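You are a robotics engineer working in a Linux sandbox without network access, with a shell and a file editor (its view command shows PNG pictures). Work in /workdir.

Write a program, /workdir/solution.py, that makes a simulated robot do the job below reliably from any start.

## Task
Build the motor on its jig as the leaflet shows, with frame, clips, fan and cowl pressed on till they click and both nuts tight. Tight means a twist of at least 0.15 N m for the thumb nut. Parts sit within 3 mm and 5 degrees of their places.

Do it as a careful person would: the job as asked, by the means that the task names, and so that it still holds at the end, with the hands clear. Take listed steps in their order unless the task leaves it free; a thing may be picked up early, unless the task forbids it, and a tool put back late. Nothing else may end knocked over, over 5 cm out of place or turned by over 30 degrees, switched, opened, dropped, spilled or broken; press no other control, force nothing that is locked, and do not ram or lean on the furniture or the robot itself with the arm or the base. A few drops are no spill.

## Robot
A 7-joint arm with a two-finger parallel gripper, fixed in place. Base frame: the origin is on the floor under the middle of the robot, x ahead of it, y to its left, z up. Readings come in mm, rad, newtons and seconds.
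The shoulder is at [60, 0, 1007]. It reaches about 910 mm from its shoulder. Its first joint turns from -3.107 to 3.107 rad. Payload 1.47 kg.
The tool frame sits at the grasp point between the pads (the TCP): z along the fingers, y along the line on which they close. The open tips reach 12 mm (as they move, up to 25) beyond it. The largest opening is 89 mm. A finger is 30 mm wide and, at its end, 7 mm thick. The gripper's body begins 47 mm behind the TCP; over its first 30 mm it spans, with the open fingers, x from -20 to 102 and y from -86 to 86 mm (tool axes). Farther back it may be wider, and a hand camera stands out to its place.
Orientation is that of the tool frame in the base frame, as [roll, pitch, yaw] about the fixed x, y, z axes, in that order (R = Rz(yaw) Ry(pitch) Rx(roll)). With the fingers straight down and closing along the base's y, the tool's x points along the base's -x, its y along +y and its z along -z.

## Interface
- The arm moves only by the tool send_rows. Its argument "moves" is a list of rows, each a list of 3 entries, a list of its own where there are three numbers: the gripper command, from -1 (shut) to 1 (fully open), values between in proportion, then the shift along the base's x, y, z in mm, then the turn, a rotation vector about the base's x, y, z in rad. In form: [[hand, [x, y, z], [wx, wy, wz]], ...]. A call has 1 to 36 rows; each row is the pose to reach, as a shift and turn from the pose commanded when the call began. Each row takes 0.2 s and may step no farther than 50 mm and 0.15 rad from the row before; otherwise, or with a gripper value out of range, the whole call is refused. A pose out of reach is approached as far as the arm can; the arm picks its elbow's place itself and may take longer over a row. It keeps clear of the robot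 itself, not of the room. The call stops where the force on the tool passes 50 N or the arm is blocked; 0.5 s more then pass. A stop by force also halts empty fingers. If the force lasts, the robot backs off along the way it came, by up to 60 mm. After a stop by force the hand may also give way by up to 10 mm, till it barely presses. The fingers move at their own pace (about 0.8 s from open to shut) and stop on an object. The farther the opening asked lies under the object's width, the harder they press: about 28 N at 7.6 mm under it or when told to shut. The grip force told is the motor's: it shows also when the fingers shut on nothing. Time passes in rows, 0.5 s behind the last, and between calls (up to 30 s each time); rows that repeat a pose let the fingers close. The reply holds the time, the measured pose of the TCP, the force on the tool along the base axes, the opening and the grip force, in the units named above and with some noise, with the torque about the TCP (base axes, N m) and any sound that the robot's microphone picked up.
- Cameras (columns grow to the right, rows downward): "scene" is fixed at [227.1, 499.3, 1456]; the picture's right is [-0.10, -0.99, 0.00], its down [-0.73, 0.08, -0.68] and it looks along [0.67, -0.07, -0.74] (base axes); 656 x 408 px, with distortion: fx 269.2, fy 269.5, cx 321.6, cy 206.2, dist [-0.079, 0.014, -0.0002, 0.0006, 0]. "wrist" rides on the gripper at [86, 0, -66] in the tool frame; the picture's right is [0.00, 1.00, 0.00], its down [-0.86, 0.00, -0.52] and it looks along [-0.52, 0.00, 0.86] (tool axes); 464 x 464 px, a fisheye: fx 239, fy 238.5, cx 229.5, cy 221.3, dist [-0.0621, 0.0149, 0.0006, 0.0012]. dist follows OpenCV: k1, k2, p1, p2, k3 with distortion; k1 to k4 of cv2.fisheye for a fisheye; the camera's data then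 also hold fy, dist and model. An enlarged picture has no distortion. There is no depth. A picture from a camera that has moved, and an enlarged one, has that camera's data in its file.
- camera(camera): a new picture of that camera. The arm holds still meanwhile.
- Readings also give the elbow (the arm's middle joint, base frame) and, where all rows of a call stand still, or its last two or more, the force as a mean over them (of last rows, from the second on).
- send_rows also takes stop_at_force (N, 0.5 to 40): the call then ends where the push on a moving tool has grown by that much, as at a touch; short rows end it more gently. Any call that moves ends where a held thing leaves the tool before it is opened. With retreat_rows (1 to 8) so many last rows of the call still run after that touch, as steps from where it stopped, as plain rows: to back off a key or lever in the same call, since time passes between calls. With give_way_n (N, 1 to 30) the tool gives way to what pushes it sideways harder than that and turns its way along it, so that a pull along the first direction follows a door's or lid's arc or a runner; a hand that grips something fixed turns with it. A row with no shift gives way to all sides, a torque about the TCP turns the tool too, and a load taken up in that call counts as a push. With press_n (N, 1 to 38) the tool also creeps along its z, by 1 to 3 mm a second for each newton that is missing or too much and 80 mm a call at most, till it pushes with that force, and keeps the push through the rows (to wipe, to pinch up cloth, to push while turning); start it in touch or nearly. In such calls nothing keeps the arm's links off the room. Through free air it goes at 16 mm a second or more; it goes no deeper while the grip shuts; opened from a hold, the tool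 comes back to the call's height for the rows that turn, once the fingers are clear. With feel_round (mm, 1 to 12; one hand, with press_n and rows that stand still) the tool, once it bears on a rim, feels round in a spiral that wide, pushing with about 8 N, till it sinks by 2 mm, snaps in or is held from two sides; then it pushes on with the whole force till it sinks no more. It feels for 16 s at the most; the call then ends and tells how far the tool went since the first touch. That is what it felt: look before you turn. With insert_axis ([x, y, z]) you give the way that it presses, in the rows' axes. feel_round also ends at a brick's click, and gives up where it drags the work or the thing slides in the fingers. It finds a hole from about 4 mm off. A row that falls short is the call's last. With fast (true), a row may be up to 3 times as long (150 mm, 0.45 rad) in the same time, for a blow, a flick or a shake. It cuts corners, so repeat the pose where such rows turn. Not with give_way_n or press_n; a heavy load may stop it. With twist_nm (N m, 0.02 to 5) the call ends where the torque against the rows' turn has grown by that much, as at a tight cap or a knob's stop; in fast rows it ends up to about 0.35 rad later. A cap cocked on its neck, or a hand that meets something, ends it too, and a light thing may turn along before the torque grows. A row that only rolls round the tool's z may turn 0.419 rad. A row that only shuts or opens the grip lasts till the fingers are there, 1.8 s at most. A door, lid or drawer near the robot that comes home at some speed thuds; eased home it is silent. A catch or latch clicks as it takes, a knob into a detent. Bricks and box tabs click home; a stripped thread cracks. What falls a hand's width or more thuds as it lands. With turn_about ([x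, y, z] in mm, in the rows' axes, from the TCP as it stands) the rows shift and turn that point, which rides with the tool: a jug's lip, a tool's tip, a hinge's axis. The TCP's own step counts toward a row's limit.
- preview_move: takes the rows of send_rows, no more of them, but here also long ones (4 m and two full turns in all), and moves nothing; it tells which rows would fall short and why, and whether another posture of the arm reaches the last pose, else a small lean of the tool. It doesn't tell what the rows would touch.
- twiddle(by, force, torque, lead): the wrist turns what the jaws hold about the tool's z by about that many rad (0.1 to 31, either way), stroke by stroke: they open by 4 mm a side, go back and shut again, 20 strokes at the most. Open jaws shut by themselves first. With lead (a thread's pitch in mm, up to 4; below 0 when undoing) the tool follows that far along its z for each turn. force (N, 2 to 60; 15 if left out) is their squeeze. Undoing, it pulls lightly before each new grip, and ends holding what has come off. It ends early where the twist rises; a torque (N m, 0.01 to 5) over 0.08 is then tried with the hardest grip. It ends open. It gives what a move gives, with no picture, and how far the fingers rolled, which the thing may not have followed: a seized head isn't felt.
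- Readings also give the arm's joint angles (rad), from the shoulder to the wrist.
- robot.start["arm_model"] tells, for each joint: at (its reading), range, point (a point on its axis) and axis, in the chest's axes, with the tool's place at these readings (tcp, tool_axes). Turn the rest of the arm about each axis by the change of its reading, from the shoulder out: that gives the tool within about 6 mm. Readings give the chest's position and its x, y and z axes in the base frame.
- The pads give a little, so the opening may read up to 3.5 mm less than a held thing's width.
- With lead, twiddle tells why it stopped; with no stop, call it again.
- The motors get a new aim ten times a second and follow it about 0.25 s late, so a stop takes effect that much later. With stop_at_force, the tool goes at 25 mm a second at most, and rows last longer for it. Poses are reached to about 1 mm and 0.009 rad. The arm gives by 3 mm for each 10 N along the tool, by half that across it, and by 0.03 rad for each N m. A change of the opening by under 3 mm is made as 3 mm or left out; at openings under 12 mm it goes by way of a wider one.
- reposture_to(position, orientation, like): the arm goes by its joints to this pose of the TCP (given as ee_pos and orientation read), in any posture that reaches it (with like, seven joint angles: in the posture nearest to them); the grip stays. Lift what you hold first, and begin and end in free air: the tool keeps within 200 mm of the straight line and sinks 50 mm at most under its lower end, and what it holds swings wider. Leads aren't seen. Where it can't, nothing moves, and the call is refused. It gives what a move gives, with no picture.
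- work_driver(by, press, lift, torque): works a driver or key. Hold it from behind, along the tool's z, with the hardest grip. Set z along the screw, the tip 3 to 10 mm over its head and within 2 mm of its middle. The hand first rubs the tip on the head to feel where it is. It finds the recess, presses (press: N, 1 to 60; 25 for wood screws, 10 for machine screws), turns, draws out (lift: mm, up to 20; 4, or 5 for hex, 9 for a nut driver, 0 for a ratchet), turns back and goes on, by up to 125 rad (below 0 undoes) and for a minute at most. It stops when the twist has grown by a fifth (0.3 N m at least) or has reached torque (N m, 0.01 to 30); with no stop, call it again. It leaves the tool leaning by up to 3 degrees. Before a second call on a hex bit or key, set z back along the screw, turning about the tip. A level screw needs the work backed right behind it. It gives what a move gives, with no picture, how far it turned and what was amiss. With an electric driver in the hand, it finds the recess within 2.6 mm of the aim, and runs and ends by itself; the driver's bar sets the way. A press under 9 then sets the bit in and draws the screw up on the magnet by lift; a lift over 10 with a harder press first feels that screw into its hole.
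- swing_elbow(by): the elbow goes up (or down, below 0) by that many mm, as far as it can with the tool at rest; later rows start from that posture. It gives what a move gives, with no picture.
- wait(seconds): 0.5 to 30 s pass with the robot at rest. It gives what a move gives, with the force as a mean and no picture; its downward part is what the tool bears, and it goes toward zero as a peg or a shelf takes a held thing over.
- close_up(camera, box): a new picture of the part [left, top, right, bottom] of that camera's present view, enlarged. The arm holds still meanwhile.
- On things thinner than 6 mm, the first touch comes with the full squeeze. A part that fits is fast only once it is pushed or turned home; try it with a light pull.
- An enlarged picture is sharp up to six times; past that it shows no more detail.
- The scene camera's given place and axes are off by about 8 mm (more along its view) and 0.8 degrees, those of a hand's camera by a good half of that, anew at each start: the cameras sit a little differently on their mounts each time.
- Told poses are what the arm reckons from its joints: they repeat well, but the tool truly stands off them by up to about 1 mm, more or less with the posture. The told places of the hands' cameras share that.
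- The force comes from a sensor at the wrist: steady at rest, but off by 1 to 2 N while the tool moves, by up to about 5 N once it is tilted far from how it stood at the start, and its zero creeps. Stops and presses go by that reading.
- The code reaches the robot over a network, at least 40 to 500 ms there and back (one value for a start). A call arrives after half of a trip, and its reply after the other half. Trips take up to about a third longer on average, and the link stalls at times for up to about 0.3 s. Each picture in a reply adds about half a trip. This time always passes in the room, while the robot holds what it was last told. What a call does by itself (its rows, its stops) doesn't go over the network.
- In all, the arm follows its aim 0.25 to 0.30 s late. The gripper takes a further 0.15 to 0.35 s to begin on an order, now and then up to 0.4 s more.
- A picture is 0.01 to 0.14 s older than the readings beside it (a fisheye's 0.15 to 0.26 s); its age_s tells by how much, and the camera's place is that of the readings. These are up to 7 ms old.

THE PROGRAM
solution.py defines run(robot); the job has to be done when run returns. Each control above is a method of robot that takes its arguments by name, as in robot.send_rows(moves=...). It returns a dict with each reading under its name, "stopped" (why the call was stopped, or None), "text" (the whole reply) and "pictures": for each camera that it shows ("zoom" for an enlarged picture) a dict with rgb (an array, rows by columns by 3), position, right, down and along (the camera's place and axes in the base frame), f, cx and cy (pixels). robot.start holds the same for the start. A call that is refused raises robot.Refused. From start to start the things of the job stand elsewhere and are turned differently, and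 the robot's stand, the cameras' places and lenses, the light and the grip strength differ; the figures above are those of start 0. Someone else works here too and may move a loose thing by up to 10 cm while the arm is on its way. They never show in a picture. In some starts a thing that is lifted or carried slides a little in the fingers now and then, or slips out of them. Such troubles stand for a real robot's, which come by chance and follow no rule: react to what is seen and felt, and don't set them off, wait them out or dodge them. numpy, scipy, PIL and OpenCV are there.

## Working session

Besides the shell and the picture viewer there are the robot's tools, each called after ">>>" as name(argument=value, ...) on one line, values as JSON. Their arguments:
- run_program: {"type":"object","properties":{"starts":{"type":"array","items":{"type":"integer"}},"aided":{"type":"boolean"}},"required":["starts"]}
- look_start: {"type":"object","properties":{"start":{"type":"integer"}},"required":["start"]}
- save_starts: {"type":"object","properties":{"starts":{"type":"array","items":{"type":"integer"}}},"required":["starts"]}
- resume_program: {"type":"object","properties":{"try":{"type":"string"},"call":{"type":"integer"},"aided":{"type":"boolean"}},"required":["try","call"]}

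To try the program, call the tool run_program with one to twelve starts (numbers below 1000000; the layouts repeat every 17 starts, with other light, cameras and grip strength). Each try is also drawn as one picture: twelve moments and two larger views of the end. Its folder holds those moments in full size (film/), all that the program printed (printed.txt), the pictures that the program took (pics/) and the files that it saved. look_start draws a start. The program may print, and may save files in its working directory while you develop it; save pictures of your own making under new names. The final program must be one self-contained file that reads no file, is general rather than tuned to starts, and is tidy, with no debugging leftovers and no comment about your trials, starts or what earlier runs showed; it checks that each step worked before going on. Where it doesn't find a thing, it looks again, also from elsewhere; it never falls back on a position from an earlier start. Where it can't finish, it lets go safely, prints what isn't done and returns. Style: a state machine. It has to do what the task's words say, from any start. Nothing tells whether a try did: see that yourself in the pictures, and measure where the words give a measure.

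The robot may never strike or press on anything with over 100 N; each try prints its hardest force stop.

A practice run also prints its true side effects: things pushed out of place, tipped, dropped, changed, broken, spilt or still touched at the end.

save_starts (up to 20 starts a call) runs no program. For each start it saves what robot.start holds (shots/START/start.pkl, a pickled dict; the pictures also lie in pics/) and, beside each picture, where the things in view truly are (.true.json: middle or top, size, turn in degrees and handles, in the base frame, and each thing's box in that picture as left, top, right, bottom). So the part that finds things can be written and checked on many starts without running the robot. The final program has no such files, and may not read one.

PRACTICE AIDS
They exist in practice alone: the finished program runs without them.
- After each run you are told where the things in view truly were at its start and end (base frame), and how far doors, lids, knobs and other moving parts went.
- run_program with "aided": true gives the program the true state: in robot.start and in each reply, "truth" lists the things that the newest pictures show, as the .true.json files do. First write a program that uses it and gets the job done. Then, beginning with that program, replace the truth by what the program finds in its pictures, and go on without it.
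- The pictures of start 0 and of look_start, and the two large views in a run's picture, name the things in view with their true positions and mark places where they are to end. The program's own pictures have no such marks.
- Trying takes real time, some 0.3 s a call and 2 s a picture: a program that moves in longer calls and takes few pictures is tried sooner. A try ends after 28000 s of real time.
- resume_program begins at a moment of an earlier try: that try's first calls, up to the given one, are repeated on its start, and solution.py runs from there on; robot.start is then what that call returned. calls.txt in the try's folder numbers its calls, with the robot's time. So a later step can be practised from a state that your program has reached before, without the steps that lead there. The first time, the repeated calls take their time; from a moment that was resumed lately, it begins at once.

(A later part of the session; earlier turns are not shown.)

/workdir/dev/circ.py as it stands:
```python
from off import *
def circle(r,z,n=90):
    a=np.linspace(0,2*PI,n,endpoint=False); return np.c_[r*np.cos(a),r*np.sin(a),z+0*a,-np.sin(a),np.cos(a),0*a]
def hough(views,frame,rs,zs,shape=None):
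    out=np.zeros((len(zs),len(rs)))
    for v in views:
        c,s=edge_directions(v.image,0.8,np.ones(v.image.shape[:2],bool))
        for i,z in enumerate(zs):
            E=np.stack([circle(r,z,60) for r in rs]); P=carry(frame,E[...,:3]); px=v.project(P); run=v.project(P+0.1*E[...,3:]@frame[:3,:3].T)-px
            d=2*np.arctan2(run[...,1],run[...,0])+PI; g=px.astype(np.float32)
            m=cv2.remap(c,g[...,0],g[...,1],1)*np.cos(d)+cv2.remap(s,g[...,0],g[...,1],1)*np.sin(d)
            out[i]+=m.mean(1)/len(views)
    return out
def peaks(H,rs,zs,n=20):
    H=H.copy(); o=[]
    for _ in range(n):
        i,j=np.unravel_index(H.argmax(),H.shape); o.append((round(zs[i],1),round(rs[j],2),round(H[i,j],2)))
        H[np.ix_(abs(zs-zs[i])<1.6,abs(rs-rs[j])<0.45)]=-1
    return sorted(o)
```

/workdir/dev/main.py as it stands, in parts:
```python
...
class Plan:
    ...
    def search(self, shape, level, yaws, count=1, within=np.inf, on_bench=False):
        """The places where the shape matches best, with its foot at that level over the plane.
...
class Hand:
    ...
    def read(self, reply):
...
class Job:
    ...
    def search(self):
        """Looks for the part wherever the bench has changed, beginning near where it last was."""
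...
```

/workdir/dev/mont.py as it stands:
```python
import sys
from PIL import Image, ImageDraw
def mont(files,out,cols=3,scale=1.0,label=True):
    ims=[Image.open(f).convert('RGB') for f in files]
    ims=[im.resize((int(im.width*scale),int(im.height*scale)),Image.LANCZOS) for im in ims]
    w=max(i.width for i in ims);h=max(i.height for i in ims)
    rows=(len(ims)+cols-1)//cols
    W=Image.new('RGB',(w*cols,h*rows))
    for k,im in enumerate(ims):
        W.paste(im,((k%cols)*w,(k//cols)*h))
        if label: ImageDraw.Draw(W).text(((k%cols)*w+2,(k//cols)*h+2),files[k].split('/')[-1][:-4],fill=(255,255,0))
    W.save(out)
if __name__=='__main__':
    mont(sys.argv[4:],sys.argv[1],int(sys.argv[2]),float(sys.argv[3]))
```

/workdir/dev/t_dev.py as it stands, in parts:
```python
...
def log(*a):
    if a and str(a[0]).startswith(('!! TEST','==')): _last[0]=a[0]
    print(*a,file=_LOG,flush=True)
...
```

```bash
cd /workdir; cat dev/t_dev.py dev/build.sh dev/ed.py dev/x7.py dev/off.py; ls; ls tries 2>/dev/null | tail -30
```

```text
# ===== dev harness =====
import pickle, time, json, os, traceback, io
np.set_printoptions(precision=2,suppress=True,linewidth=170)
_SH={k:v for k,v in list(globals().items()) if isinstance(v,Shape)}
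_SH.update({'H:'+k:HOLDERS[v] for k,v in list(_SH.items()) if v in HOLDERS})
class _P(pickle.Pickler):
    def persistent_id(s,o):
        if isinstance(o,Shape): return [k for k,v in _SH.items() if v is o][0]
        if isinstance(o,_Proxy) or isinstance(o,Plan): return 'ROBOT'
    def reducer_override(s,o):
        if type(o).__name__ in ('Thing','Hand','Palette','Job','View','Grasp','DropJob') and not isinstance(o,type):
            return (dict,([('__cls',type(o).__name__.replace('Drop','')),('d',o.__dict__)],))
        return NotImplemented
def _dump(o,f):
    with open(f,'wb') as h: _P(h).dump(o)
def _load(f,robot):
    class U(pickle.Unpickler):
        def persistent_load(s,k): return robot if k=='ROBOT' else _SH[k]
    memo={}
    def fix(o):
        if isinstance(o,dict) and '__cls' in o:
            if id(o) not in memo:
                c=globals()[o['__cls']]; n=c.__new__(c); memo[id(o)]=n
                n.__dict__.update({k:fix(v) for k,v in o['d'].items()})
            return memo[id(o)]
        if isinstance(o,list): return [fix(x) for x in o]
        if isinstance(o,tuple): return tuple(fix(x) for x in o)
        return o
    root=U(open(f,'rb')).load()
    return fix(root)
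_LOG=None
_last=['']
def log(*a):
    if a and str(a[0]).startswith(('!! TEST','==')): _last[0]=a[0]
    print(*a,file=_LOG,flush=True)
class _Proxy:
    def __init__(s,r): s.r=r; s.n=0; s.start=r.start; s.Refused=r.Refused; s.job=None
    def __getattr__(s,name):
        f=getattr(s.r,name)
        def g(**kw):
            s.n+=1
            rep=f(**kw)
            if 'ee_pos' in rep and name not in('camera','close_up'):
                k={a:b for a,b in kw.items() if a not in('moves','like','orientation','position')}
                p=np.array(rep['ee_pos'])
                if s.job and s.job.jig and s.job.palette: p=carry(inverse(s.job.jig.pose),p)
                known=('time_s','ee_pos','orientation','wrist_force','moment','opening','grasp_force','joint angles','elbow','chest','joints allow','mean force')
                extra=[l for l in rep['text'].splitlines() if not l.startswith(known)]
                extra=[l[:17] if l.startswith('stopped in row') and 'as much as was asked' in l else l for l in extra]
                k={a[:4]:b for a,b in k.items()}
                log(f"   #{s.n} {name if name!='send_rows' else len(kw['moves'])} {k or ''} t{rep['time_s']:.0f} p{p.round(1)} F{np.array(rep['wrist_force'])} w{rep['opening']}",*extra)
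            return rep
        return g
_fit=fit; _R=None; _quiet=[False]; _cnt=[0]; _scores=[]
def fit(views,thing,slack,screens=(),pivot=None,reach=1.2):
    r=_fit(views,thing,slack,screens,pivot,reach)
    _scores.append(round(r.score,2))
    if not _quiet[0]:
      job=_R.job
      for v in views:
        _cnt[0]+=1
        im=cv2.resize(v.picture['rgb'][...,::-1],None,fx=1.5,fy=1.5,interpolation=cv2.INTER_CUBIC)
        im=(np.clip(im/np.percentile(im,99.5),0,1)**0.75*255).astype(np.uint8).copy()
        e=v.edges_of(r,screens)
        for p in (v.project(carry(r.pose,e[:,:3])) if len(e) else []): cv2.circle(im,(int((p[0]+.5)*1.5),int((p[1]+.5)*1.5)),1,(0,0,255),-1)
        nm=f"ov/{_R.n:04d}_{_cnt[0]%10}_{r.shape.name.replace(' ','')[:8]}.jpg"; cv2.imwrite(nm,im)
      L=inverse(job.jig.pose)@r.pose
      log(f"   fit {nm[3:-4]} s{r.score:.2f} n{len(e)} J{L[:3,3]} yaw{yaw_of(L)/DEG:.1f} up{L[:2,2]/DEG}")
    return r
_identify=identify
def identify(views,shape,spot,screens):
    q=_quiet[0]; _quiet[0]=True; t=time.time(); n=len(_scores); r=_identify(views,shape,spot,screens); _quiet[0]=False
    log(f"   identify at {carry(inverse(_R.job.jig.pose),spot)} {time.time()-t:.0f}s",sorted(_scores[n:])[::-1][:8],f'tilt {tilt_of(r.pose)/DEG:.0f} bottom {r.bottom-_R.job.bench:.1f}')
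    fit(views,r,[1e-4]*6,screens); _quiet[0]=q
    return r
_seen=Hand.seen
def _seen2(self,picture):
    v=_seen(self,picture)
    if self.robot.job.palette: pickle.dump(dict(picture=picture,tool=v.tool,width=v.width,reading=v.reading,mount=self.mount,bias=self.bias),open(f'views/{self.robot.n:04d}.pkl','wb'))
    return v
Hand.seen=_seen2
class DropJob(Job):
    k=None; armed=False
    @property
    def step(self): return STEPS[self.k or 0]
    @property
    def accounted_for(self): return sum(t.shape is self.step.shape for t in self.loose)>=sum(s.shape is self.step.shape for s in STEPS)
    def choose(self):
        if self.k is None:
            if not self.todo: return None
            self.k=self.todo.pop(0); self.armed=True; self.setbacks=0; self.n0=_R.n
            self.rng=np.random.default_rng(int(abs(self.jig.pose[0,3])*1e4)+self.k+len(self.todo))
        if not self.armed:
            others=[t for t in self.loose[:-1] if t.shape is self.step.shape]
            for t in others: t.score=-9
        try: return Job.choose(self)
        finally:
            for t in self.loose: t.score=max(t.score,0.8)
    def bring(self):
        hand=self.hand
        if self.armed:
            self.armed=False; r=self.rng
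            to=self.jig.pose[:3,3]-hand.position; to[2]=0
            T=shift(*to/np.linalg.norm(to)*r.uniform(10,50))@hand.aim
            T=T@pose(lean=(r.uniform(-.35,.35),r.choice([.45,-.45]) if hand.spare_reach(T)>100 else .3,0))
            self.ferry(shift(z=30)@T); hand.grip(hand.width+25); hand.move(shift(z=60)@hand.aim); hand.move(width=0,rest=4)
            raise Trouble('test drop')
        self.measure_held()
        print(f'OK {self.step.shape.name} calls {self.n0}-{_R.n} setbacks {self.setbacks}')
        self.ferry(shift(z=50)@self.grasp.tool); hand.move(self.grasp.tool,stride=4,rest=1,stop_at_force=5); self.let_go()
        self.loose.append(self.part); self.k=None
        return self.choose
    def withdraw(self):
        print(f'FAILED {self.step.shape.name} calls {self.n0}-{_R.n}: {self.trouble}'); self.hand.grip(self.hand.width+8); self.held=None; self.k=None
        return self.choose
    def survey(self):
        if self.first_sights: self.trouble='not found'; return self.withdraw
        return Job.survey(self)
_run=Hand.run; _plan={}; _arm=[None]
def _run2(self,poses,**limits):
    if _arm[0] is None: return _run(self,poses,**limits)
    k=min(_arm[0],len(poses)-1); _arm[0]=None
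    rows=self.rows(poses[:k+4]); c=float(np.clip(2*(self.width+9)/WIDEST-1,-1,1))
    for r in rows[max(k-1,0):]: r[0]=c
    log(f'!! TEST DROP at row {k} of {len(poses)}'); print(f'test drop step {len(self.robot.job.built)} {self.robot.job.step.shape.name} call {self.robot.n} row {k}/{len(poses)}')
    self.read(self.robot.send_rows(moves=rows)); self.aim=self.pose.copy()
    return False
Hand.run=_run2
def run(robot):
    global _LOG,_R
    _LOG=open('log.txt','w')
    for d in('ov','views','st'): os.makedirs(d,exist_ok=True)
    cfg=json.load(open('/workdir/dev/cfg.json'))
    _R=R=_Proxy(robot)
    if robot.start['time_s']>1:
        job,name,R.n=_load(cfg['state'],R); state=getattr(job,cfg.get('goto') or name)
        print('replay off by',job.hand.position-robot.start['ee_pos']); job.hand.read(robot.start); job.hand.aim=job.hand.pose.copy()
        if os.path.exists('/workdir/dev/hook.py'): exec(open('/workdir/dev/hook.py').read())
    else:
        job=Job(R); state=job.find_jig
    if cfg.get('drops'): job.__class__=DropJob; job.todo=list(cfg['drops'])
    rng=np.random.default_rng(int(job.hand.lens['rgb'].sum())+cfg.get('seed',0))
    if cfg.get('slips'): _plan.update({int(k):int(max(rng.uniform(0.4,4.5)-1.2,0)/0.2) for k in rng.choice(cfg.get('among') or range(19),cfg['slips'],replace=False)})
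    R.job=job; t0=time.time(); last=None
    while state:
        name=state.__name__
        if name in('choose','check','set_down'): _dump((job,name,R.n),f'st/{R.n:04d}_{len(job.built)}_{name}.pkl')
        if len(job.built)>=cfg.get('until',99) and name=='choose': break
        log(f"== {len(job.built)} {job.step.shape.name if len(job.built)<len(STEPS) else ''} {name} call {R.n} real {time.time()-t0:.0f}")
        _quiet[0]=name in('find_jig','calibrate','survey','search')
        if name=='bring' and len(job.built) in _plan: _arm[0]=_plan.pop(len(job.built))
        sb=job.setbacks; job.trouble_before=job.trouble; job.trouble=''
        held=None if job.held is None else job.held.copy()
        try: state=job.advance(state) if hasattr(job,'advance') else state()
        except Exception as e:
            log(traceback.format_exc()[-900:]); print('EXC',name,repr(e)); break
        if not job.trouble: job.trouble=job.trouble_before
        else:
            log('!! SETBACK',name,job.trouble); (name=='bring' and 'TEST' in _last[0]) or print(f'  s{len(job.built)} {name} #{R.n}: {job.trouble[4:44]}')
        if name=='calibrate': log('cal',_scores[-8:])
        if name=='touch_jig': log('jig',job.jig.pose[:3,3],yaw_of(job.jig.pose)/DEG,'mount',job.hand.mount[:3,3],turn_of(job.hand.mount)/DEG)
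        if name in('survey',): log(' | '.join(f"{t.shape.name[:7]} {t.score:.2f} {t.middle[:2].round()}" for t in job.loose))
        if name=='count_in' and sb: print(f'  step {len(job.built)-1} done after {sb} setbacks')
        if name=='choose' and state==job.nudge: print('  nudge',R.n); log(f"   nudge cost {job.grasp.cost:.0f}",*[carry(inverse(job.jig.pose),p[:3,3]) for p in job.push])
        if name=='choose' and state==job.approach:
            log('   joints',np.array(job.hand.reply['joint angles']))
            g=job.grasp; T=g.tool; log(f"   grasp at {T[:3,3]} wrist {wrist_turn(T)/DEG:.0f} tilt {180-tilt_of(T)/DEG:.0f} room {clearance(T,g.span+12,job.obstacles(job.part)):.0f} cost {g.cost:.0f} span {g.span:.1f}"+('' if g.rest is None else f" TURN to {tilt_of(g.rest)/DEG:.0f} slant {180-tilt_of(g.rest@g.hold)/DEG:.0f} drop {g.drop:.1f}"))
        if name=='bring' and held is not None and job.held is not None:
            c=(*job.step.grip,job.step.tips+3); log('   slip',carry(job.held,c)-carry(held,c),turn_of(job.held@inverse(held))/DEG)
    print('built',len(job.built),'real',round(time.time()-t0))
#!/bin/bash
cd /workdir
cat src/[a-z]_*.py > dev/main.py
if [ -n "$1" ]; then cat dev/main.py dev/$1 > solution.py; else cp dev/main.py solution.py; fi
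python3 -m py_compile solution.py
def sub(p,*pairs):
    p='/workdir/'+p; s=open(p).read()
    for a,b in zip(pairs[::2],pairs[1::2]):
        assert s.count(a)>=1,(p,a[:70])
        s=s.replace(a,b)
    open(p,'w').write(s)
def between(p,a,b,new):
    p='/workdir/'+p; s=open(p).read()
    i=s.index(a); j=s.index(b,i) if b else len(s)
    open(p,'w').write(s[:i]+new+s[j:])
from off import *
job=state('021_start2','0036')
B=job.bench
job.hand.robot=None
for k,rest,at in [(11,(90,0),(150,-60)),(3,(90,0),(-300,-100)),(3,(-90,0),(-300,-100)),(7,(0,90),(150,-60)),(9,(90,0),(150,-60)),(9,(0,90),(150,-60)),(9,(180,0),(150,-60)),(15,(90,0),(150,-60)),(15,(180,0),(150,-60)),(7,(90,0),(150,-60)),(17,(180,0),(150,-60)),(17,(90,0),(150,-60)),(18,(90,0),(150,-60)),(6,(180,0),(-300,-100)),(14,(180,0),(-300,-100)),(5,(76,0),(-300,-100)),(2,(90,0,12),(-100,140)),(5,(90,0),(-300,-100)),(5,(101,0),(-300,-100)),(18,(180,0),(150,-60)),(1,(90,0),(150,-60)),(0,(180,0),(-300,-100))]:
    st=STEPS[k]; sh=st.shape
    job.loose=[]; job.built=[]
    Job.step=property(lambda s,st=st:st)
    p=Thing(sh,pose(yaw=0.9)@leaning(*rest),stray=True); c=carry(job.jig.pose,(*at,0))
    p.pose=shift(*c[:2]-p.middle[:2],B-p.bottom)@p.pose
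    t=time.time(); g=job.plan_grasp(p)
    if g.hold is None: print(sh.name,rest,'none'); continue
    T=g.tool; tip=carry(T,(0,0,tip_reach(g.span)))
    f=contact(carry(inverse(g.hold@shift(z=tip_reach(g.span))),sh.skin))
    job.grasp=g; t1=time.time()-t; pl=job.free_place()
    print(f"{sh.name:9.9}{str(rest):12} cost {g.cost:.0f} span {g.span:.1f} tilt {np.arcsin(-T[2,0])/DEG:.0f} wrist {wrist_turn(T)/DEG:.0f} tip h {tip[2]-B:.1f} under {underside(T,g.span)-B:.1f} len {f[2]:.0f} to {tilt_of(g.rest)/DEG:.0f} slant {180-tilt_of(g.rest@g.hold)/DEG:.0f} drop {g.drop:.1f} tip own {carry(g.hold,(0,0,tip_reach(g.span))).round()} {t1:.1f}s {time.time()-t-t1:.1f}s",carry(inverse(job.jig.pose)@pl,sh.centre)[:2].round(),round(wrist_turn(pl@g.hold)/DEG))
import sys,pickle,json,glob,time
sys.path.insert(0,'/workdir/dev')
from main import *
np.set_printoptions(precision=2,suppress=True,linewidth=170)
NAMES={'drive end shield':DRIVE_SHIELD,'fan end shield':FAN_SHIELD,'small ball bearing':BEARING,'curved magnet':MAGNET,'small armature':ARMATURE,'brush plate':BRUSH_PLATE,
 'small carbon brush':BRUSH,'spacer sleeve':SLEEVE,'thumb nut':NUT,'brush clip':CLIP,'motor frame':FRAME}
def shape_of(n):
    if n in NAMES: return NAMES[n]
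    if 'cowl' in n: return COWL
    if 'fan' in n: return FAN
def truth(s):
    out=[]
    for f in glob.glob(f'/workdir/shots/{s%17}/pics/*.true.json'):
        for t in json.load(open(f))['things']:
            sh=shape_of(t['name'])
            if sh is None: continue
            P=pose((*t['centre'][:2],t['foot_top_z'][0]),t['yaw']*DEG)
            if sh is MAGNET: P=P@shift(y=-17.6)
            if not any(o.shape is sh and gap(o.pose,P)<3 for o in out): out.append(Thing(sh,P))
    return out
def load(r):
    d=pickle.load(open(f'/workdir/runs/{r}/survey.pkl','rb'))
    views=[View(p,t,w).correct(d['mount'],d['bias']) for c,p,t,w in d['views']]
    cal=[View(p,t,w).correct(d['mount'],d['bias']) for p,t,w in d['cal']]
    return d,views,cal
RUNS=['008_start2','009_start0','009_start7','009_start11','009_start12']
def draw(view,things,k=2):
    im=cv2.resize(view.picture['rgb'][...,::-1],None,fx=k,fy=k,interpolation=cv2.INTER_CUBIC)
    im=np.clip(im*(200/np.percentile(im,99)),0,255).astype(np.uint8).copy()
    for t in things:
        e=view.edges_of(t)
        if len(e)==0: continue
        for p in view.project(carry(t.pose,e[:,:3])):
            cv2.circle(im,(int((p[0]+.5)*k),int((p[1]+.5)*k)),0 if k<2 else 1,(0,0,255),-1)
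    return im
def V(run,n):
    f=glob.glob(f'/workdir/runs/{run}*/views/{n:04d}.pkl')[0]
    d=pickle.load(open(f,'rb')); v=View(d['picture'],d['tool'],d['width']).correct(d['mount'],d['bias']); v.reading=d['reading']; v.name=f'{run}:{n}'
    return v
def state(run,pat=''):
    import main
    f=sorted(glob.glob(f'/workdir/runs/{run}*/st/*{pat}*'))[-1]
    class U(pickle.Unpickler):
        def persistent_load(s,k): return None if k=='ROBOT' else HOLDERS[getattr(main,k[2:])] if k[:2]=='H:' else {'PEG':HOLDERS[BEARING],'STAND':HOLDERS[ARMATURE]}.get(k) or getattr(main,k)
    memo={}
    def fix(o):
        if isinstance(o,dict) and '__cls' in o:
            if id(o) not in memo:
                c=getattr(main,o['__cls']); n=c.__new__(c); memo[id(o)]=n
                n.__dict__.update({k:fix(v) for k,v in o['d'].items()})
            return memo[id(o)]
        if isinstance(o,list): return [fix(x) for x in o]
        if isinstance(o,tuple): return tuple(fix(x) for x in o)
        return o
    job=fix(U(open(f,'rb')).load())[0]; job.__dict__.setdefault('misses',[]); 'leaflet' in job.__dict__ or job.place_leaflet([]); return job
def show(items,cols=3,k=1.4,out='/workdir/pics/m.png',screens=()):
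    ims=[]
    for it in items:
        v,things=it if isinstance(it,tuple) else (it,[])
        im=cv2.resize(v.picture['rgb'][...,::-1],None,fx=k,fy=k,interpolation=cv2.INTER_CUBIC)
        im=(np.clip(im/np.percentile(im,99.5),0,1)**0.7*255).astype(np.uint8).copy()
        for t in things:
            if isinstance(t,Thing):
                e=v.edges_of(t,screens); pts=carry(t.pose,e[:,:3]) if len(e) else []
            else: pts=t
            for p in (v.project(pts) if len(pts) else []): cv2.circle(im,(int((p[0]+.5)*k),int((p[1]+.5)*k)),1,(0,0,255),-1)
        cv2.putText(im,v.name,(3,14),0,0.5,(0,255,255),1); ims.append(im)
    while len(ims)%cols: ims.append(0*ims[0])
    cv2.imwrite(out,np.vstack([np.hstack(ims[i:i+cols]) for i in range(0,len(ims),cols)]))
__pycache__
dev
pics
runs
shots
solution.py
src
src_021
start0
```

```bash
cd /workdir; cat dev/x10.py dev/lg2.sh dev/ov.sh; ls runs | tail -20; grep -n "identify" runs/027_*/log.txt | cut -c1-200 | grep -i "tilt 1[5-8][0-9]"
```

```text
from dims import *
import re,main
from multiprocessing import Pool
main.PEG=HOLDERS[BEARING]; main.STAND=HOLDERS[ARMATURE]
sh={'clip':CLIP,'brush':BRUSH,'sleeve':SLEEVE,'magnet':MAGNET,'thumbnut':NUT,'frame':FRAME,'armature':ARMATURE,'bearing':BEARING,'brushpla':BRUSH_PLATE,'fan':FAN,'cowl':COWL,'driveend':DRIVE_SHIELD,'fanendsh':FAN_SHIELD}
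cases=[]
for run in sys.argv[2:]:
    L=open(glob.glob(f'/workdir/runs/{run}*/log.txt')[0]).read(); seen=[]
    for m in re.finditer(r'identify at \[(.*?)\].*\n\s+fit (\d+)_\d_(\w+) s(\S+)',L):
        sp=np.array([float(x) for x in m[1].split()])
        if not re.search(sys.argv[1],m[3]) or any(k==m[3] and np.linalg.norm(sp-o)<12 for k,o in seen): continue
        seen.append((m[3],sp)); cases.append((run,int(m[2]),m[3],sp,m[4]))
def one(c):
    run,n,k,sp,old=c; job=state(run)
    ns=sorted(int(f[-8:-4]) for f in glob.glob(f'/workdir/runs/{run}*/views/*')); vs=[V(run,ns[ns.index(n)-1]),V(run,n)]
    t=identify(vs,sh[k],carry(job.jig.pose,sp),[])
    clean=support(vs,replace(t,stray=False),[]) if tilt_of(t.pose)<.5 else 0
    col=max(job.palette.share(v,t,[]) for v in vs)
    print(run[-1],n,k,'s%.2f c%.2f p%.2f t%.0f b%.1f'%(t.score,clean,col,tilt_of(t.pose)/DEG,t.bottom-job.bench)) if t.score>.3 else 0
    v=vs[0]; im=v.picture['rgb'][...,::-1].copy(); im=(np.clip(im/np.percentile(im,99.5),0,1)**0.7*255).astype(np.uint8)
    p=v.project(t.cloud); c0=(p.min(0)+p.max(0))/2; h=np.ptp(p,axis=0).max()*.65; kk=95/h
    im=cv2.warpAffine(im,np.array([[kk,0,95-kk*c0[0]],[0,kk,95-kk*c0[1]]]),(190,190),flags=2)
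    for q in (v.project(carry(t.pose,v.edges_of(t)[:,:3]))-c0)*kk+95: im[int(q[1])%190,int(q[0])%190]=(0,0,255)
    for i,s in enumerate((f'{run[-1]}:{n} {k[:6]} t{tilt_of(t.pose)/DEG:.0f} b{t.bottom-job.bench:.0f}',f's{t.score:.2f} c{clean:.2f} p{col:.2f}')):
        for cc,w in (((0,0,0),3),((0,255,255),1)): cv2.putText(im,s,(2,12+172*i),0,0.45,cc,w)
    return t.score,im
cv2.setNumThreads(1)
with Pool(2) as P: R=P.map(one,cases)
ims=[im for s,im in R if s>0.25]; print(len(R),len(ims))
while len(ims)%10: ims.append(0*ims[0])
cv2.imwrite('/workdir/pics/m.png',np.vstack([np.hstack(ims[i:i+10]) for i in range(0,len(ims),10)]))
#!/bin/bash
# lg2.sh run from to [width]: condensed log between call numbers
cd /workdir; awk -v a=$2 -v b=$3 '{ if (match($0,/call [0-9]+/)) n=substr($0,RSTART+5,RLENGTH-5)+0; else if (match($0,/^   #[0-9]+/)) n=substr($0,5,RLENGTH-4)+0; if(n>=a&&n<=b)print}' runs/$1*/log.txt | grep -v -E "^   #[0-9]+ [0-9]+  t.*w[0-9.]+$|^== .* (approach|pick|release|choose|recover) |joints" | sed -E 's/; the commanded pose is now the measured one//; s/ +/ /g' | cut -c1-${4:-200}
#!/bin/bash
# ov.sh run from to [cols scale]
cd /workdir; f=$(ls runs/$1*/ov/* | awk -F/ -v a=$2 -v b=$3 '{n=substr($NF,1,4)+0; if(n>=a&&n<=b)print}')
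python3 dev/mont.py pics/m.png ${4:-4} ${5:-0.55} $f
023_start9
024_start1
024_start4
024_start6
024_start9
025_start10
025_start13
025_start14
025_start15
025_start4
025_start8
026_start15
027_start16
027_start17
027_start18
027_start19
027_start20
027_start22
027_start23
027_start24
runs/027_start17/log.txt:739:   identify at [285.65  27.13 -33.87] 2s [0.76, 0.66, 0.63, 0.62, 0.59, 0.55, 0.55, 0.55] tilt 179 bottom -0.4
runs/027_start17/log.txt:779:   identify at [ 181.96 -121.47  -33.87] 3s [0.69, 0.64, 0.61, 0.58, 0.55, 0.55, 0.52, 0.52] tilt 178 bottom -0.3
runs/027_start17/log.txt:799:   identify at [ 177.72 -121.48  -33.87] 3s [0.63, 0.62, 0.62, 0.62, 0.61, 0.58, 0.57, 0.53] tilt 178 bottom -0.6
runs/027_start17/log.txt:819:   identify at [ 181.96 -117.23  -33.87] 3s [0.66, 0.65, 0.63, 0.6, 0.59, 0.59, 0.57, 0.57] tilt 178 bottom -0.2
runs/027_start17/log.txt:839:   identify at [ 183.01 -111.92  -33.87] 3s [0.67, 0.65, 0.64, 0.6, 0.6, 0.58, 0.53, 0.53] tilt 177 bottom -0.8
runs/027_start17/log.txt:860:   identify at [ 187.25 -109.8   -33.87] 3s [0.65, 0.63, 0.58, 0.56, 0.52, 0.52, 0.51, 0.5] tilt 178 bottom -0.3
runs/027_start17/log.txt:880:   identify at [ 188.32 -112.98  -33.87] 2s [0.66, 0.64, 0.6, 0.58, 0.56, 0.55, 0.54, 0.53] tilt 179 bottom -0.3
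runs/027_start17/log.txt:901:   identify at [ 186.2  -115.1   -33.87] 3s [0.65, 0.61, 0.6, 0.58, 0.58, 0.56, 0.55, 0.54] tilt 178 bottom -0.3
runs/027_start18/log.txt:348:   identify at [292.86  82.79 -33.86] 6s [0.8, 0.79, 0.75, 0.62, 0.59, 0.43, 0.37, 0.34] tilt 180 bottom 12.4
runs/027_start18/log.txt:358:   identify at [294.98  82.79 -33.86] 3s [0.86, 0.82, 0.8, 0.69, 0.62, 0.58, 0.4, 0.4] tilt 179 bottom 12.1
runs/027_start20/log.txt:659:   identify at [144.59 -70.19 -34.16] 4s [0.58, 0.58, 0.57, 0.53, 0.53, 0.52, 0.5, 0.5] tilt 179 bottom -0.4
runs/027_start20/log.txt:731:   identify at [138.22 -68.06 -34.16] 3s [0.59, 0.58, 0.51, 0.49, 0.47, 0.47, 0.46, 0.44] tilt 179 bottom -0.6
runs/027_start20/log.txt:752:   identify at [138.23 -61.7  -34.16] 3s [0.55, 0.55, 0.52, 0.51, 0.49, 0.48, 0.48, 0.45] tilt 178 bottom -0.4
runs/027_start22/log.txt:993:   identify at [269.51 102.19 -33.69] 2s [0.35, 0.31, 0.29, 0.27, 0.26, 0.25, 0.23, 0.22] tilt 167 bottom -7.6
runs/027_start22/log.txt:1115:   identify at [269.51 102.19 -33.69] 2s [0.31, 0.26, 0.26, 0.24, 0.21, 0.17, 0.17, 0.15] tilt 171 bottom -9.6
runs/027_start22/log.txt:1507:   identify at [323.44 108.66 -33.69] 2s [0.41, 0.29, 0.28, 0.24, 0.24, 0.24, 0.22, 0.22] tilt 176 bottom -8.5
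runs/027_start22/log.txt:1599:   identify at [279.06 105.37 -33.69] 2s [0.31, 0.26, 0.25, 0.22, 0.22, 0.2, 0.19, 0.19] tilt 157 bottom -8.3
runs/027_start22/log.txt:1658:   identify at [279.06 105.37 -33.69] 2s [0.32, 0.28, 0.23, 0.22, 0.16, 0.16, 0.15, 0.14] tilt 163 bottom -8.2
runs/027_start22/log.txt:1723:   identify at [253.6   92.65 -33.69] 2s [0.18, 0.17, 0.16, 0.15, 0.12, 0.11, 0.1, 0.09] tilt 157 bottom -10.9
runs/027_start24/log.txt:331:   identify at [102.33 -28.07 -33.68] 5s [0.84, 0.79, 0.78, 0.42, 0.33, 0.32, 0.31, 0.3] tilt 159 bottom -0.5
runs/027_start24/log.txt:1030:   identify at [177.62  15.46 -33.68] 3s [0.53, 0.52, 0.51, 0.48, 0.47, 0.46, 0.4, 0.39] tilt 178 bottom -0.1
runs/027_start24/log.txt:1054:   identify at [176.55  22.88 -33.68] 3s [0.58, 0.56, 0.54, 0.53, 0.52, 0.51, 0.5, 0.5] tilt 178 bottom -0.2
```

```bash
cd /workdir; sed -n 335,385p runs/027_start18/log.txt | cut -c1-190; cat dev/dims.py | head -20
```

```text
   #235 2  t476 p[290.   77.2  16.4] F[ 0.2 -0.6 -0.9] w57.6
== 6 brush plate bring call 235 real 383
!! TEST DROP at row 0 of 34
   #236 4  t479 p[246.8  65.4  30.8] F[ 0.3 -0.2 -0.3] w66.8
!! SETBACK bring the brush plate was lost or held up on the way
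   slip [0. 0. 0.] [-0.  0. -0.]
== 6 brush plate recover call 236 real 386
   #237 2  t481 p[247.   65.1  30.6] F[ 0.2 -0.5 -0.2] w0.0
   #238 2  t482 p[247.1  65.1  30.6] F[ 0.2 -0.7 -0.6] w8.0
== 6 brush plate search call 238 real 387
   #239 14  t486 p[279.8  12.4 243.3] F[ 0.6 -0.3 -0.4] w88.4
   #241 8  t488 p[250.1  26.1 173.2] F[ 0.5 -0.5 -0.4] w88.4
   #243 8  t490 p[331.3 -49.  169.5] F[ 0.2 -0.4 -0.4] w88.4
   identify at [292.86  82.79 -33.86] 6s [0.8, 0.79, 0.75, 0.62, 0.59, 0.43, 0.37, 0.34] tilt 180 bottom 12.4
   fit 0244_2_brushpla s0.79 n384 J[296.95  80.14 -10.38] yaw-179.1 up[-0.06 -0.34]
== 6 brush plate choose call 244 real 397
!! SETBACK choose the fingers cannot get at the brush plate
== 6 brush plate recover call 244 real 400
   #245 2  t496 p[331.2 -48.9 169.5] F[ 0.3 -0.4 -0.3] w88.4
== 6 brush plate search call 245 real 401
   #246 8  t498 p[279.6  12.2 242.8] F[ 0.2 -0.3 -0.4] w88.4
   #248 8  t500 p[245.2  18.5 169.5] F[ 0.5  0.  -0.6] w88.4
   #250 8  t502 p[158.   85.6 168.8] F[ 0.2 -0.4 -0.5] w88.4
   identify at [294.98  82.79 -33.86] 3s [0.86, 0.82, 0.8, 0.69, 0.62, 0.58, 0.4, 0.4] tilt 179 bottom 12.1
   fit 0251_4_brushpla s0.79 n368 J[297.04  80.09 -10.59] yaw-179.0 up[-0.12  0.72]
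== 6 brush plate choose call 251 real 408
!! SETBACK choose the fingers cannot get at the brush plate
== 6 brush plate recover call 251 real 412
   #252 2  t507 p[158.   85.6 168.9] F[ 0.3 -0.3 -0.4] w88.4
== 6 brush plate search call 252 real 413
   #253 10  t510 p[280.   12.8 243.4] F[ 0.2 -0.6 -0.4] w88.4
   #255 8  t512 p[246.   18.5 169.6] F[ 0.1 -0.4 -0.2] w88.4
   #257 8  t515 p[333.3 -49.  169.6] F[ 0.  -0.4 -0.4] w88.4
   identify at [294.98  82.79 -33.86] 4s [0.86, 0.86, 0.85, 0.85, 0.81, 0.81, 0.36, 0.34] tilt 0 bottom 17.7
   fit 0258_6_brushpla s0.86 n504 J[296.76  80.17 -16.26] yaw-179.2 up[0.03 0.13]
== 6 brush plate choose call 258 real 421
   joints [ 0.21  0.85 -0.45  1.    0.43  1.11 -0.33]
   grasp at [853.05 104.52 776.2 ] wrist -32 tilt 26 room 3 cost 34 span 58.0
== 6 brush plate approach call 258 real 421
   #259 15  t521 p[271.4  70.5  41.7] F[ 0.2 -0.6 -0.8] w70.4
   fit 0260_7_brushpla s0.82 n231 J[297.31  80.15 -16.54] yaw0.8 up[0.02 0.01]
== 6 brush plate pick call 260 real 423
   #261 11 {'stop': 6} t524 p[289.8  77.2   1.3] F[ 0.4 -0.6 -0.5] w70.4
   #262 2  t526 p[289.8  77.2   1.5] F[ 0.2 -0.3 -0.5] w57.6
   #263 2  t528 p[289.5  77.9  16.8] F[ 0.8 -0.3 -0.5] w57.6
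== 6 brush plate bring call 263 real 425
   #264 34  t537 p[-49.  -17.2 158. ] F[ 0.2 -1.  -1.4] w57.6
   fit 0265_8_brushpla s0.73 n216 J[-41.28 -14.63 140.03] yaw-0.9 up[ 0.16 -0.08]
   fit 0265_9_brushpla s0.73 n216 J[-41.29 -14.63 140.05] yaw-0.9 up[ 0.15 -0.19]
   fit 0266_0_frame s0.72 n168 J[ 1.08  0.39 10.42] yaw-0.8 up[ 0.05 -0.01]
   slip [-0.3   0.02 -0.12] [ 0.07 -0.01  0.15]
from circ import *
def refine(groups,key,zkey=None,screens=(),pix=(5,3,2.5),prior=(3,3,0.3,0.003,0.003,0.1)):
    """groups: list of (views,thing[,prior]). key(edge row)->name of normal offset; zkey -> name of height offset"""
    shape=groups[0][1].shape; par={}; ch=[np.zeros(6) for g in groups]
    base=[]
    for gi,g in enumerate(groups):
        for v in g[0]:
            e=v.edges_of(g[1],screens)
            n=np.zeros((len(e),3)); lev=e[:,5]==0
            n[lev,0]=e[lev,4]; n[lev,1]=-e[lev,3]
            for i in np.flatnonzero(~lev):
                p=min(shape.prisms,key=lambda p:abs(p.outline(e[i,:1],e[i,1:2])[0])+(9 if not p.foot<=e[i,2]<=p.top else 0)); n[i,:2]=normals(p.outline,e[i:i+1,:2])[0]
            ks=[key(r,m) for r,m in zip(e,n)]; zs=[zkey(r) if zkey and r[5]==0 else None for r in e]
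            for k in ks+zs:
                if k: par.setdefault(k,0.0)
            base.append((gi,v,e,n,ks,zs))
    names=list(par); x=np.zeros(len(names)+6*len(groups))
    idx=lambda ks:np.array([names.index(k) if k else -1 for k in ks])
    base=[(gi,v,e,n,idx(ks),idx(zs)) for gi,v,e,n,ks,zs in base]
    def geo(x,b):
```

```bash
cd /workdir; dev/lg2.sh 027_start24 380 440 170
```

```text
 #382 8 {'stop': 6} t866 p[-116.7 -122. -5.3] F[ 0.4 -0.2 -0.1] w29.4
== 10 clip bring call 384 real 608
 fit 0386_4_clip s0.79 n38 J[ 0.16 -64.5 133.56] yaw179.5 up[ 0.08 -1.59]
 fit 0386_5_clip s0.97 n34 J[ 0.75 -68.76 131.86] yaw179.7 up[ 0.07 10.2 ]
 fit 0387_6_brushpla s0.76 n165 J[ 0.49 1.01 69.41] yaw-0.8 up[-0.05 -0.03]
 slip [-2.79 0.46 1.34] [ -0.07 -10.26 -0.19]
== 10 clip insert call 387 real 617
 #389 6 {'stop': 5} t881 p[ -0. -24.2 105.1] F[ 0.4 -0.2 0.8] w19.2
 #390 9 {'stop': 15} t883 p[ -0. -23.8 105. ] F[-5.1 -2.7 11.4] w19.2
== 10 clip press call 392 real 624
 #394 12 {'stop': 4} t892 p[ 0.4 -21.2 117.8] F[0.6 0. 0.7] w0.0 stopped in row 12
 #395 10 {'pres': 24} t895 p[ 1.1 -19.8 117.2] F[-7.8 -3.8 24.4] w0.0
 #396 10 {'pres': 36} t897 p[ 1.2 -19.2 117.1] F[-14.3 -6.7 36.6] w0.0
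== 10 clip check call 397 real 638
 fit 0403_8_clip s0.42 n58 J[ 0.38 -19.71 75.89] yaw179.4 up[-0.97 1.13]
 fit 0403_0_clip s0.99 n56 J[ 0.33 -15.02 75.79] yaw179.2 up[-0.63 -0.08]
== 10 clip press call 403 real 641
 #405 12 {'stop': 4} t915 p[ 0.3 -22. 118. ] F[ 0.4 -0.2 0.5] w0.0 stopped in row 12
 #406 10 {'pres': 24} t918 p[ 0.7 -20.1 117.2] F[-8.6 -4.4 24.8] w0.0
 #407 10 {'pres': 36} t920 p[ 1. -19.6 117.2] F[-12.1 -5.4 35.9] w0.0
== 10 clip check call 408 real 655
 fit 0414_2_clip s0.51 n56 J[ 0.33 -19.77 75.88] yaw179.3 up[-0.27 1.74]
 fit 0414_4_clip s0.98 n57 J[ 0.36 -15.76 75.82] yaw179.2 up[-0.19 0.04]
!! SETBACK check the clip does not go home
 grasp at [571.51 231.94 877.4 ] wrist 20 tilt 0 room 2 cost 31 span 19.2 TURN to 0 slant 0 drop 0.0
 fit 0417_5_clip s0.76 n90 J[ 0.36 -15.87 75.5 ] yaw179.9 up[-0. -0.01]
 #419 8 {'stop': 6} t942 p[ 0.6 -32. 103.4] F[ 0.7 -0.1 -0.1] w30.7
== 10 clip set_down call 421 real 665
 fit 0423_6_clip s0.88 n139 J[-119.8 -119.85 -22.29] yaw-175.8 up[ 0.04 -0.39]
 #426 5 {'stop': 4} t959 p[-118.5 -135.5 -6.7] F[0.7 0.2 0.4] w19.2 stopped in row 5:
 grasp at [422.16 252.19 769.01] wrist 15 tilt 0 room 40 cost 1 span 19.0
 fit 0430_7_clip s0.94 n90 J[-119.99 -119.58 -34.62] yaw-174.8 up[ 0.01 -0.03]
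 #431 8 {'stop': 6} t968 p[-119.6 -122.7 -5.3] F[ 0.6 -0.2 0. ] w29.1
== 10 clip bring call 433 real 678
 fit 0435_8_clip s0.80 n34 J[ -0.75 -65.15 133.64] yaw178.8 up[-0.13 0.73]
 fit 0435_9_clip s1.00 n34 J[ -0.58 -68.43 132.5 ] yaw179.2 up[ 0.02 10.29]
 fit 0436_0_brushpla s0.77 n163 J[ 0.79 1.11 69.48] yaw-0.8 up[-0.02 -0.02]
 slip [-2.16 0.25 0.65] [ -0.06 -10.12 0.1 ]
== 10 clip insert call 436 real 686
 #438 6 {'stop': 5} t984 p[ 0.1 -24.2 104.7] F[0.4 0. 0.8] w19.2
 #439 10 {'stop': 15} t986 p[ 0.2 -24.2 104.7] F[-4.9 -2.3 11.5] w19.2
```

```bash
cd /workdir; dev/lg2.sh 027_start24 440 520 170; python3 dev/mont.py pics/m.png 2 1.0 runs/027_start24/ov/0386_* runs/027_start24/ov/0435_*
```

```text
== 10 clip press call 441 real 694
 #443 12 {'stop': 4} t995 p[ 0.6 -21.1 117.8] F[ 0.3 -0.1 0.6] w0.0 stopped in row 12
 #444 10 {'pres': 24} t998 p[ 1.4 -19.6 117.3] F[-6.8 -3.4 23.9] w0.0
 #445 10 {'pres': 36} t1000 p[ 1.6 -19.2 117.2] F[-14. -6.7 36.8] w0.0
== 10 clip check call 446 real 708
 fit 0452_2_clip s0.48 n56 J[ 0.22 -19.85 75.79] yaw178.6 up[-1.01 2.26]
 fit 0452_4_clip s1.00 n56 J[ 0.13 -15.25 75.6 ] yaw178.7 up[-0.46 0.23]
== 10 clip press call 452 real 712
 #454 12 {'stop': 4} t1018 p[ 1.1 -21.7 117.8] F[ 0.5 -0.1 0.8] w0.0 stopped in row 12
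 #455 10 {'pres': 24} t1021 p[ 1.7 -20. 117.1] F[-8.5 -3.9 24.7] w0.0
 #456 10 {'pres': 36} t1023 p[ 1.8 -19.1 117.1] F[-12.7 -6.4 36.1] w0.0
== 10 clip check call 457 real 731
 fit 0463_6_clip s0.48 n56 J[ 0.33 -19.73 76.14] yaw179.1 up[-0.19 2. ]
 fit 0463_8_clip s0.30 n55 J[ 0.33 -18.71 68.29] yaw172.1 up[-0.15 0.81]
 fit 0469_0_clip s0.21 n58 J[ 0.22 -19.58 78.24] yaw179.3 up[ 0.21 -0.27]
 fit 0469_2_clip s0.45 n46 J[ 0.3 -18.92 67.93] yaw178.7 up[-0.48 0.55]
 fit 0475_4_clip s0.27 n90 J[ 0.74 -19.25 75.53] yaw179.6 up[-1.63 -0.19]
 fit 0475_6_clip s0.34 n51 J[ -0.25 -20.12 64.95] yaw-178.6 up[0.09 0.38]
 identify at [ 0.55 -19.37 75.58] 5s [0.86, 0.86, 0.85, 0.85, 0.8, 0.77, 0.73, 0.72] tilt 0 bottom 109.7
 fit 0479_8_clip s0.85 n132 J[ 0.75 -14.58 75.78] yaw179.3 up[-0.41 0.24]
!! SETBACK check the clip does not show in its seat
 grasp at [569.35 229.23 879.04] wrist 20 tilt 20 room 6 cost 43 span 19.2 TURN to 0 slant 20 drop 0.0
 fit 0482_9_clip s0.88 n90 J[ 0.52 -13.82 75.88] yaw178.7 up[0.01 0.04]
 #485 7 {'stop': 6} t1072 p[ 0. -34.6 105.5] F[0.3 0. 0.6] w30.7
== 10 clip set_down call 487 real 760
 fit 0489_0_clip s0.83 n108 J[-120.05 -120.25 -22.02] yaw-174.6 up[ 0.2 -0.39]
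 fit 0489_1_clip s0.98 n108 J[-120.03 -120.24 -22.58] yaw-174.5 up[ 0.31 -0.89]
 #491 5 {'stop': 4} t1087 p[-117.9 -140.7 -4.3] F[0.2 0.2 0.5] w19.2
 grasp at [422.16 252.19 769.01] wrist 15 tilt 0 room 41 cost 1 span 19.0
 #495 reposture_to t1095 p[-115.8 -135.1 325.3] F[ 0.5 -0.3 -0.2] w29.1
 fit 0497_2_clip s1.00 n90 J[-119.75 -120.53 -34.59] yaw-175.4 up[ 0.01 -0.05]
 #499 8 {'stop': 6} t1104 p[-119.6 -123.3 -5.7] F[ 0.6 -0.1 -0.3] w29.1
== 10 clip bring call 501 real 773
 fit 0503_3_clip s0.86 n35 J[ 0.16 -64.81 134.25] yaw178.8 up[-0.13 0.51]
 fit 0504_4_brushpla s0.72 n165 J[ 0.81 1.12 69.37] yaw-0.9 up[-0.03 0. ]
 slip [-0.32 0.07 -0.19] [-0.08 -0.39 0.63]
== 10 clip insert call 504 real 781
 #506 6 {'stop': 5} t1119 p[ 0.8 -21.8 106. ] F[0.5 0.1 0.3] w19.2 stopped in row 6:
 #507 12 {'stop': 15} t1122 p[ 0.8 -21.6 105.9] F[-0.5 -0.4 1.3] w19.2 stopped in row 11
== 10 clip press call 509 real 791
 #511 12 {'stop': 4} t1130 p[ 0.8 -21.2 119.1] F[0.7 0.1 0.8] w0.0 stopped in row 12
 #512 10 {'pres': 24} t1132 p[ 1.2 -21.1 117.3] F[-8.2 -4.5 22.8] w0.0 heard: snap
== 10 clip check call 513 real 800
 fit 0519_6_clip s0.96 n90 J[ 0.54 -19.4 75.7 ] yaw180.0 up[-0.95 -0.24]
 fit 0519_8_clip s0.96 n90 J[ 0.54 -19.4 75.7 ] yaw180.0 up[-0.96 -0.24]
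== 10 clip count_in call 519 real 804
 grasp at [649.84 -18.54 768.3 ] wrist 2 tilt 0 room 19 cost 9 span 15.0
 fit 0521_9_sleeve s1.00 n110 J[ 233.4 -153.07 -33.7 ] yaw45.0 up[0. 0.01]
```

View /workdir/pics/m.png

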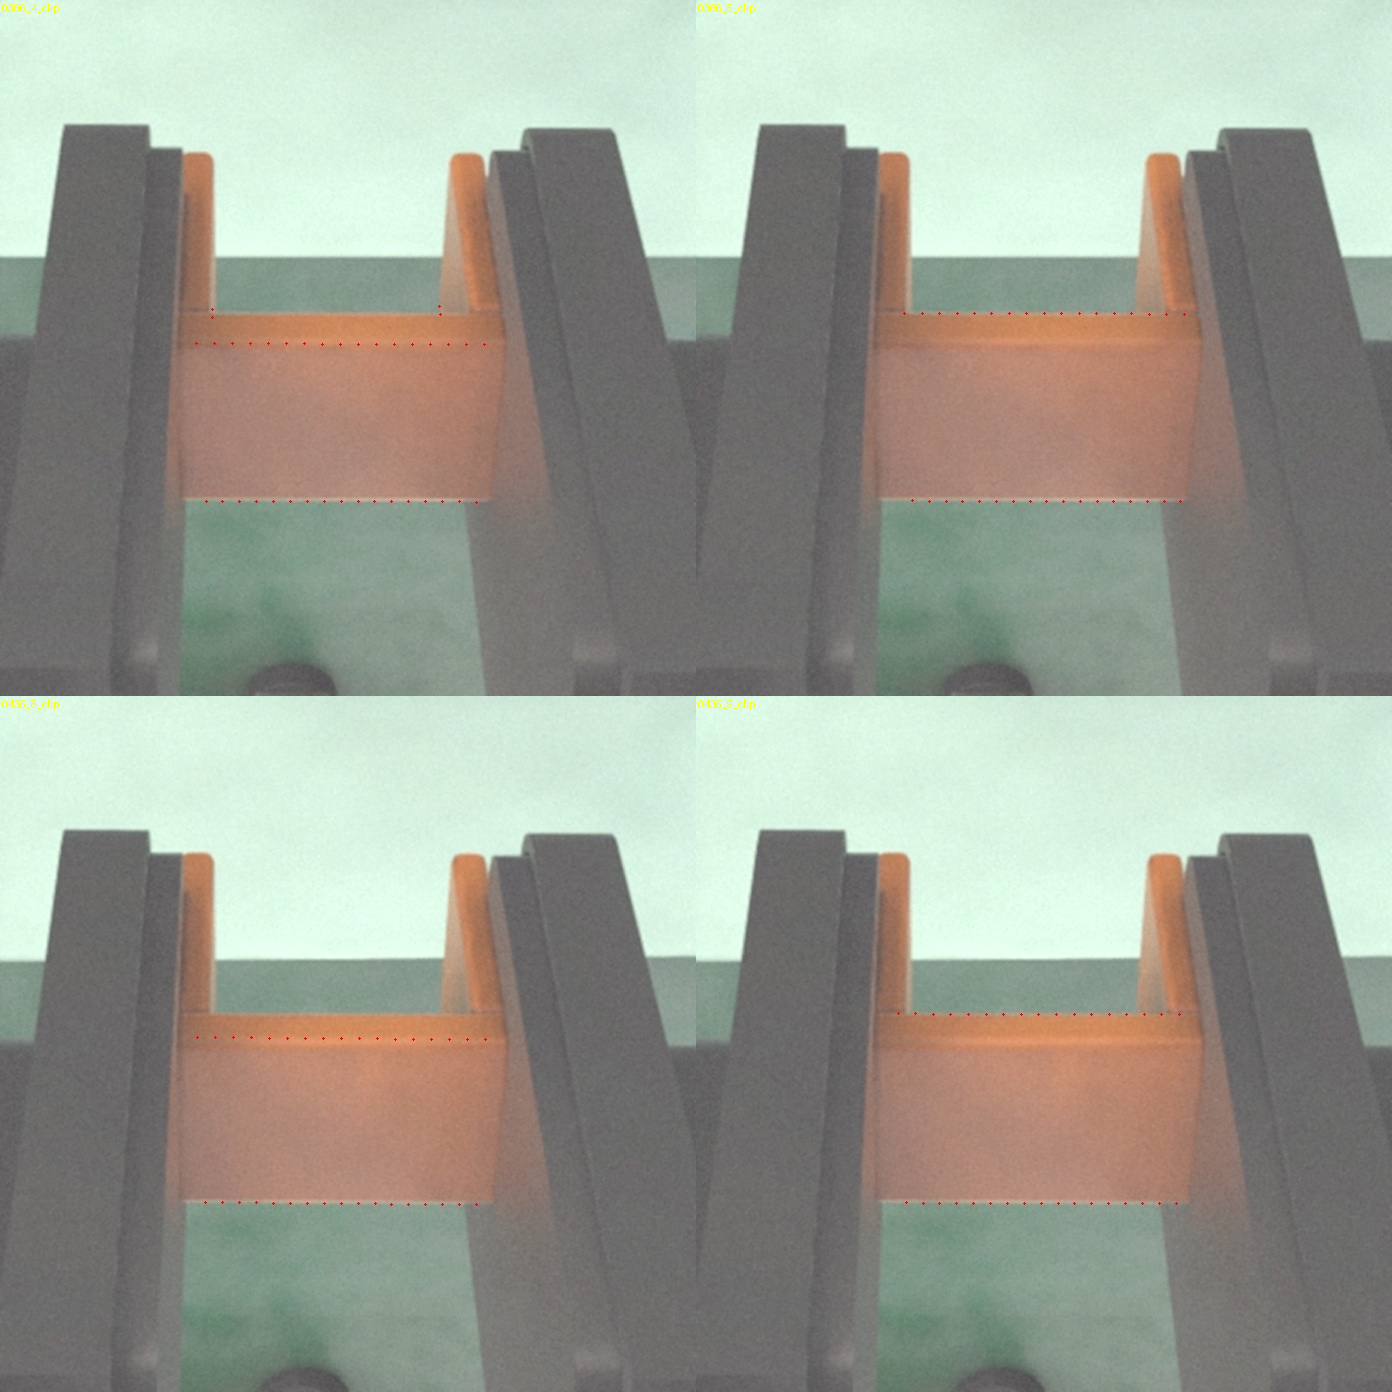

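```bash
cd /workdir; cat > dev/x16.py <<'E'
import re,glob,sys
import numpy as np
for f in sorted(glob.glob('/workdir/runs/02*/log.txt')):
    L=open(f).read().splitlines()
    for i,l in enumerate(L):
        if l.startswith('   slip'):
            v=[float(x) for x in re.findall(r'-?\d+\.?\d*',l)]
            if np.linalg.norm(v[:3])>1.5 or np.linalg.norm(v[3:])>3:
                j=max(k for k in range(i) if L[k].startswith('=='))
                fits=[re.search(r'fit (\S+) (s\S+) (n\d+)',x).groups() for x in L[j:i] if 'fit' in x]
                nxt=[x for x in L[i:i+22] if x.startswith(('==','!!'))]
                print(f.split('/')[3],fits[0][0],*[a[1] for a in fits[:-1]],np.round(v,1),'|',' '.join(x.split()[-5] if x.startswith('==') else '!!' for x in nxt[:5]))
E
python3 dev/x16.py
```

```text
020_start1 0221_0_clip s0.50 s0.98 [-0.1 -0.4 -0.6 -0.5  3.1 -1.1] | insert release press check count_in
021_start3 0253_8_clip s0.35 s0.94 [ 0.7 -0.2  1.9  0.1  3.6 -0.2] | insert release check count_in choose
021_start6 0256_8_clip s0.06 s1.00 [ 1.8 -0.2  2.4 -0.4  3.7  0. ] | insert release press check count_in
021_start9 0133_5_magnet s0.73 s0.81 [-1.5 -0.3  0.2  0.2  0.2  4.8] | insert release check count_in choose
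025_start13 0259_4_brush s0.80 s0.98 [-1.2  0.3  1.1  0.   3.9  0.4] | insert release check count_in choose
027_start18 0382_7_clip s0.50 s0.92 [ 0.2 -0.  -0.4  0.   3.3 -0.4] | insert release check count_in choose
027_start19 0159_9_armature s0.47 s0.84 [ 0.5 -0.4  4.   0.1 -0.2 -0. ] | insert release check count_in choose
027_start19 0325_2_sleeve s0.29 s0.95 [-1.8 -0.3 -0.9 -0.  -0.9  0. ] | insert release check count_in choose
027_start24 0386_4_clip s0.79 s0.97 [ -2.8   0.5   1.3  -0.1 -10.3  -0.2] | insert release press check press
027_start24 0435_8_clip s0.80 s1.00 [ -2.2   0.2   0.6  -0.1 -10.1   0.1] | insert release press check press
027_start24 0550_7_sleeve s0.23 s0.98 [-1.3  0.2 -0.8 -0.  -0.7 -0. ] | insert release check count_in choose
```

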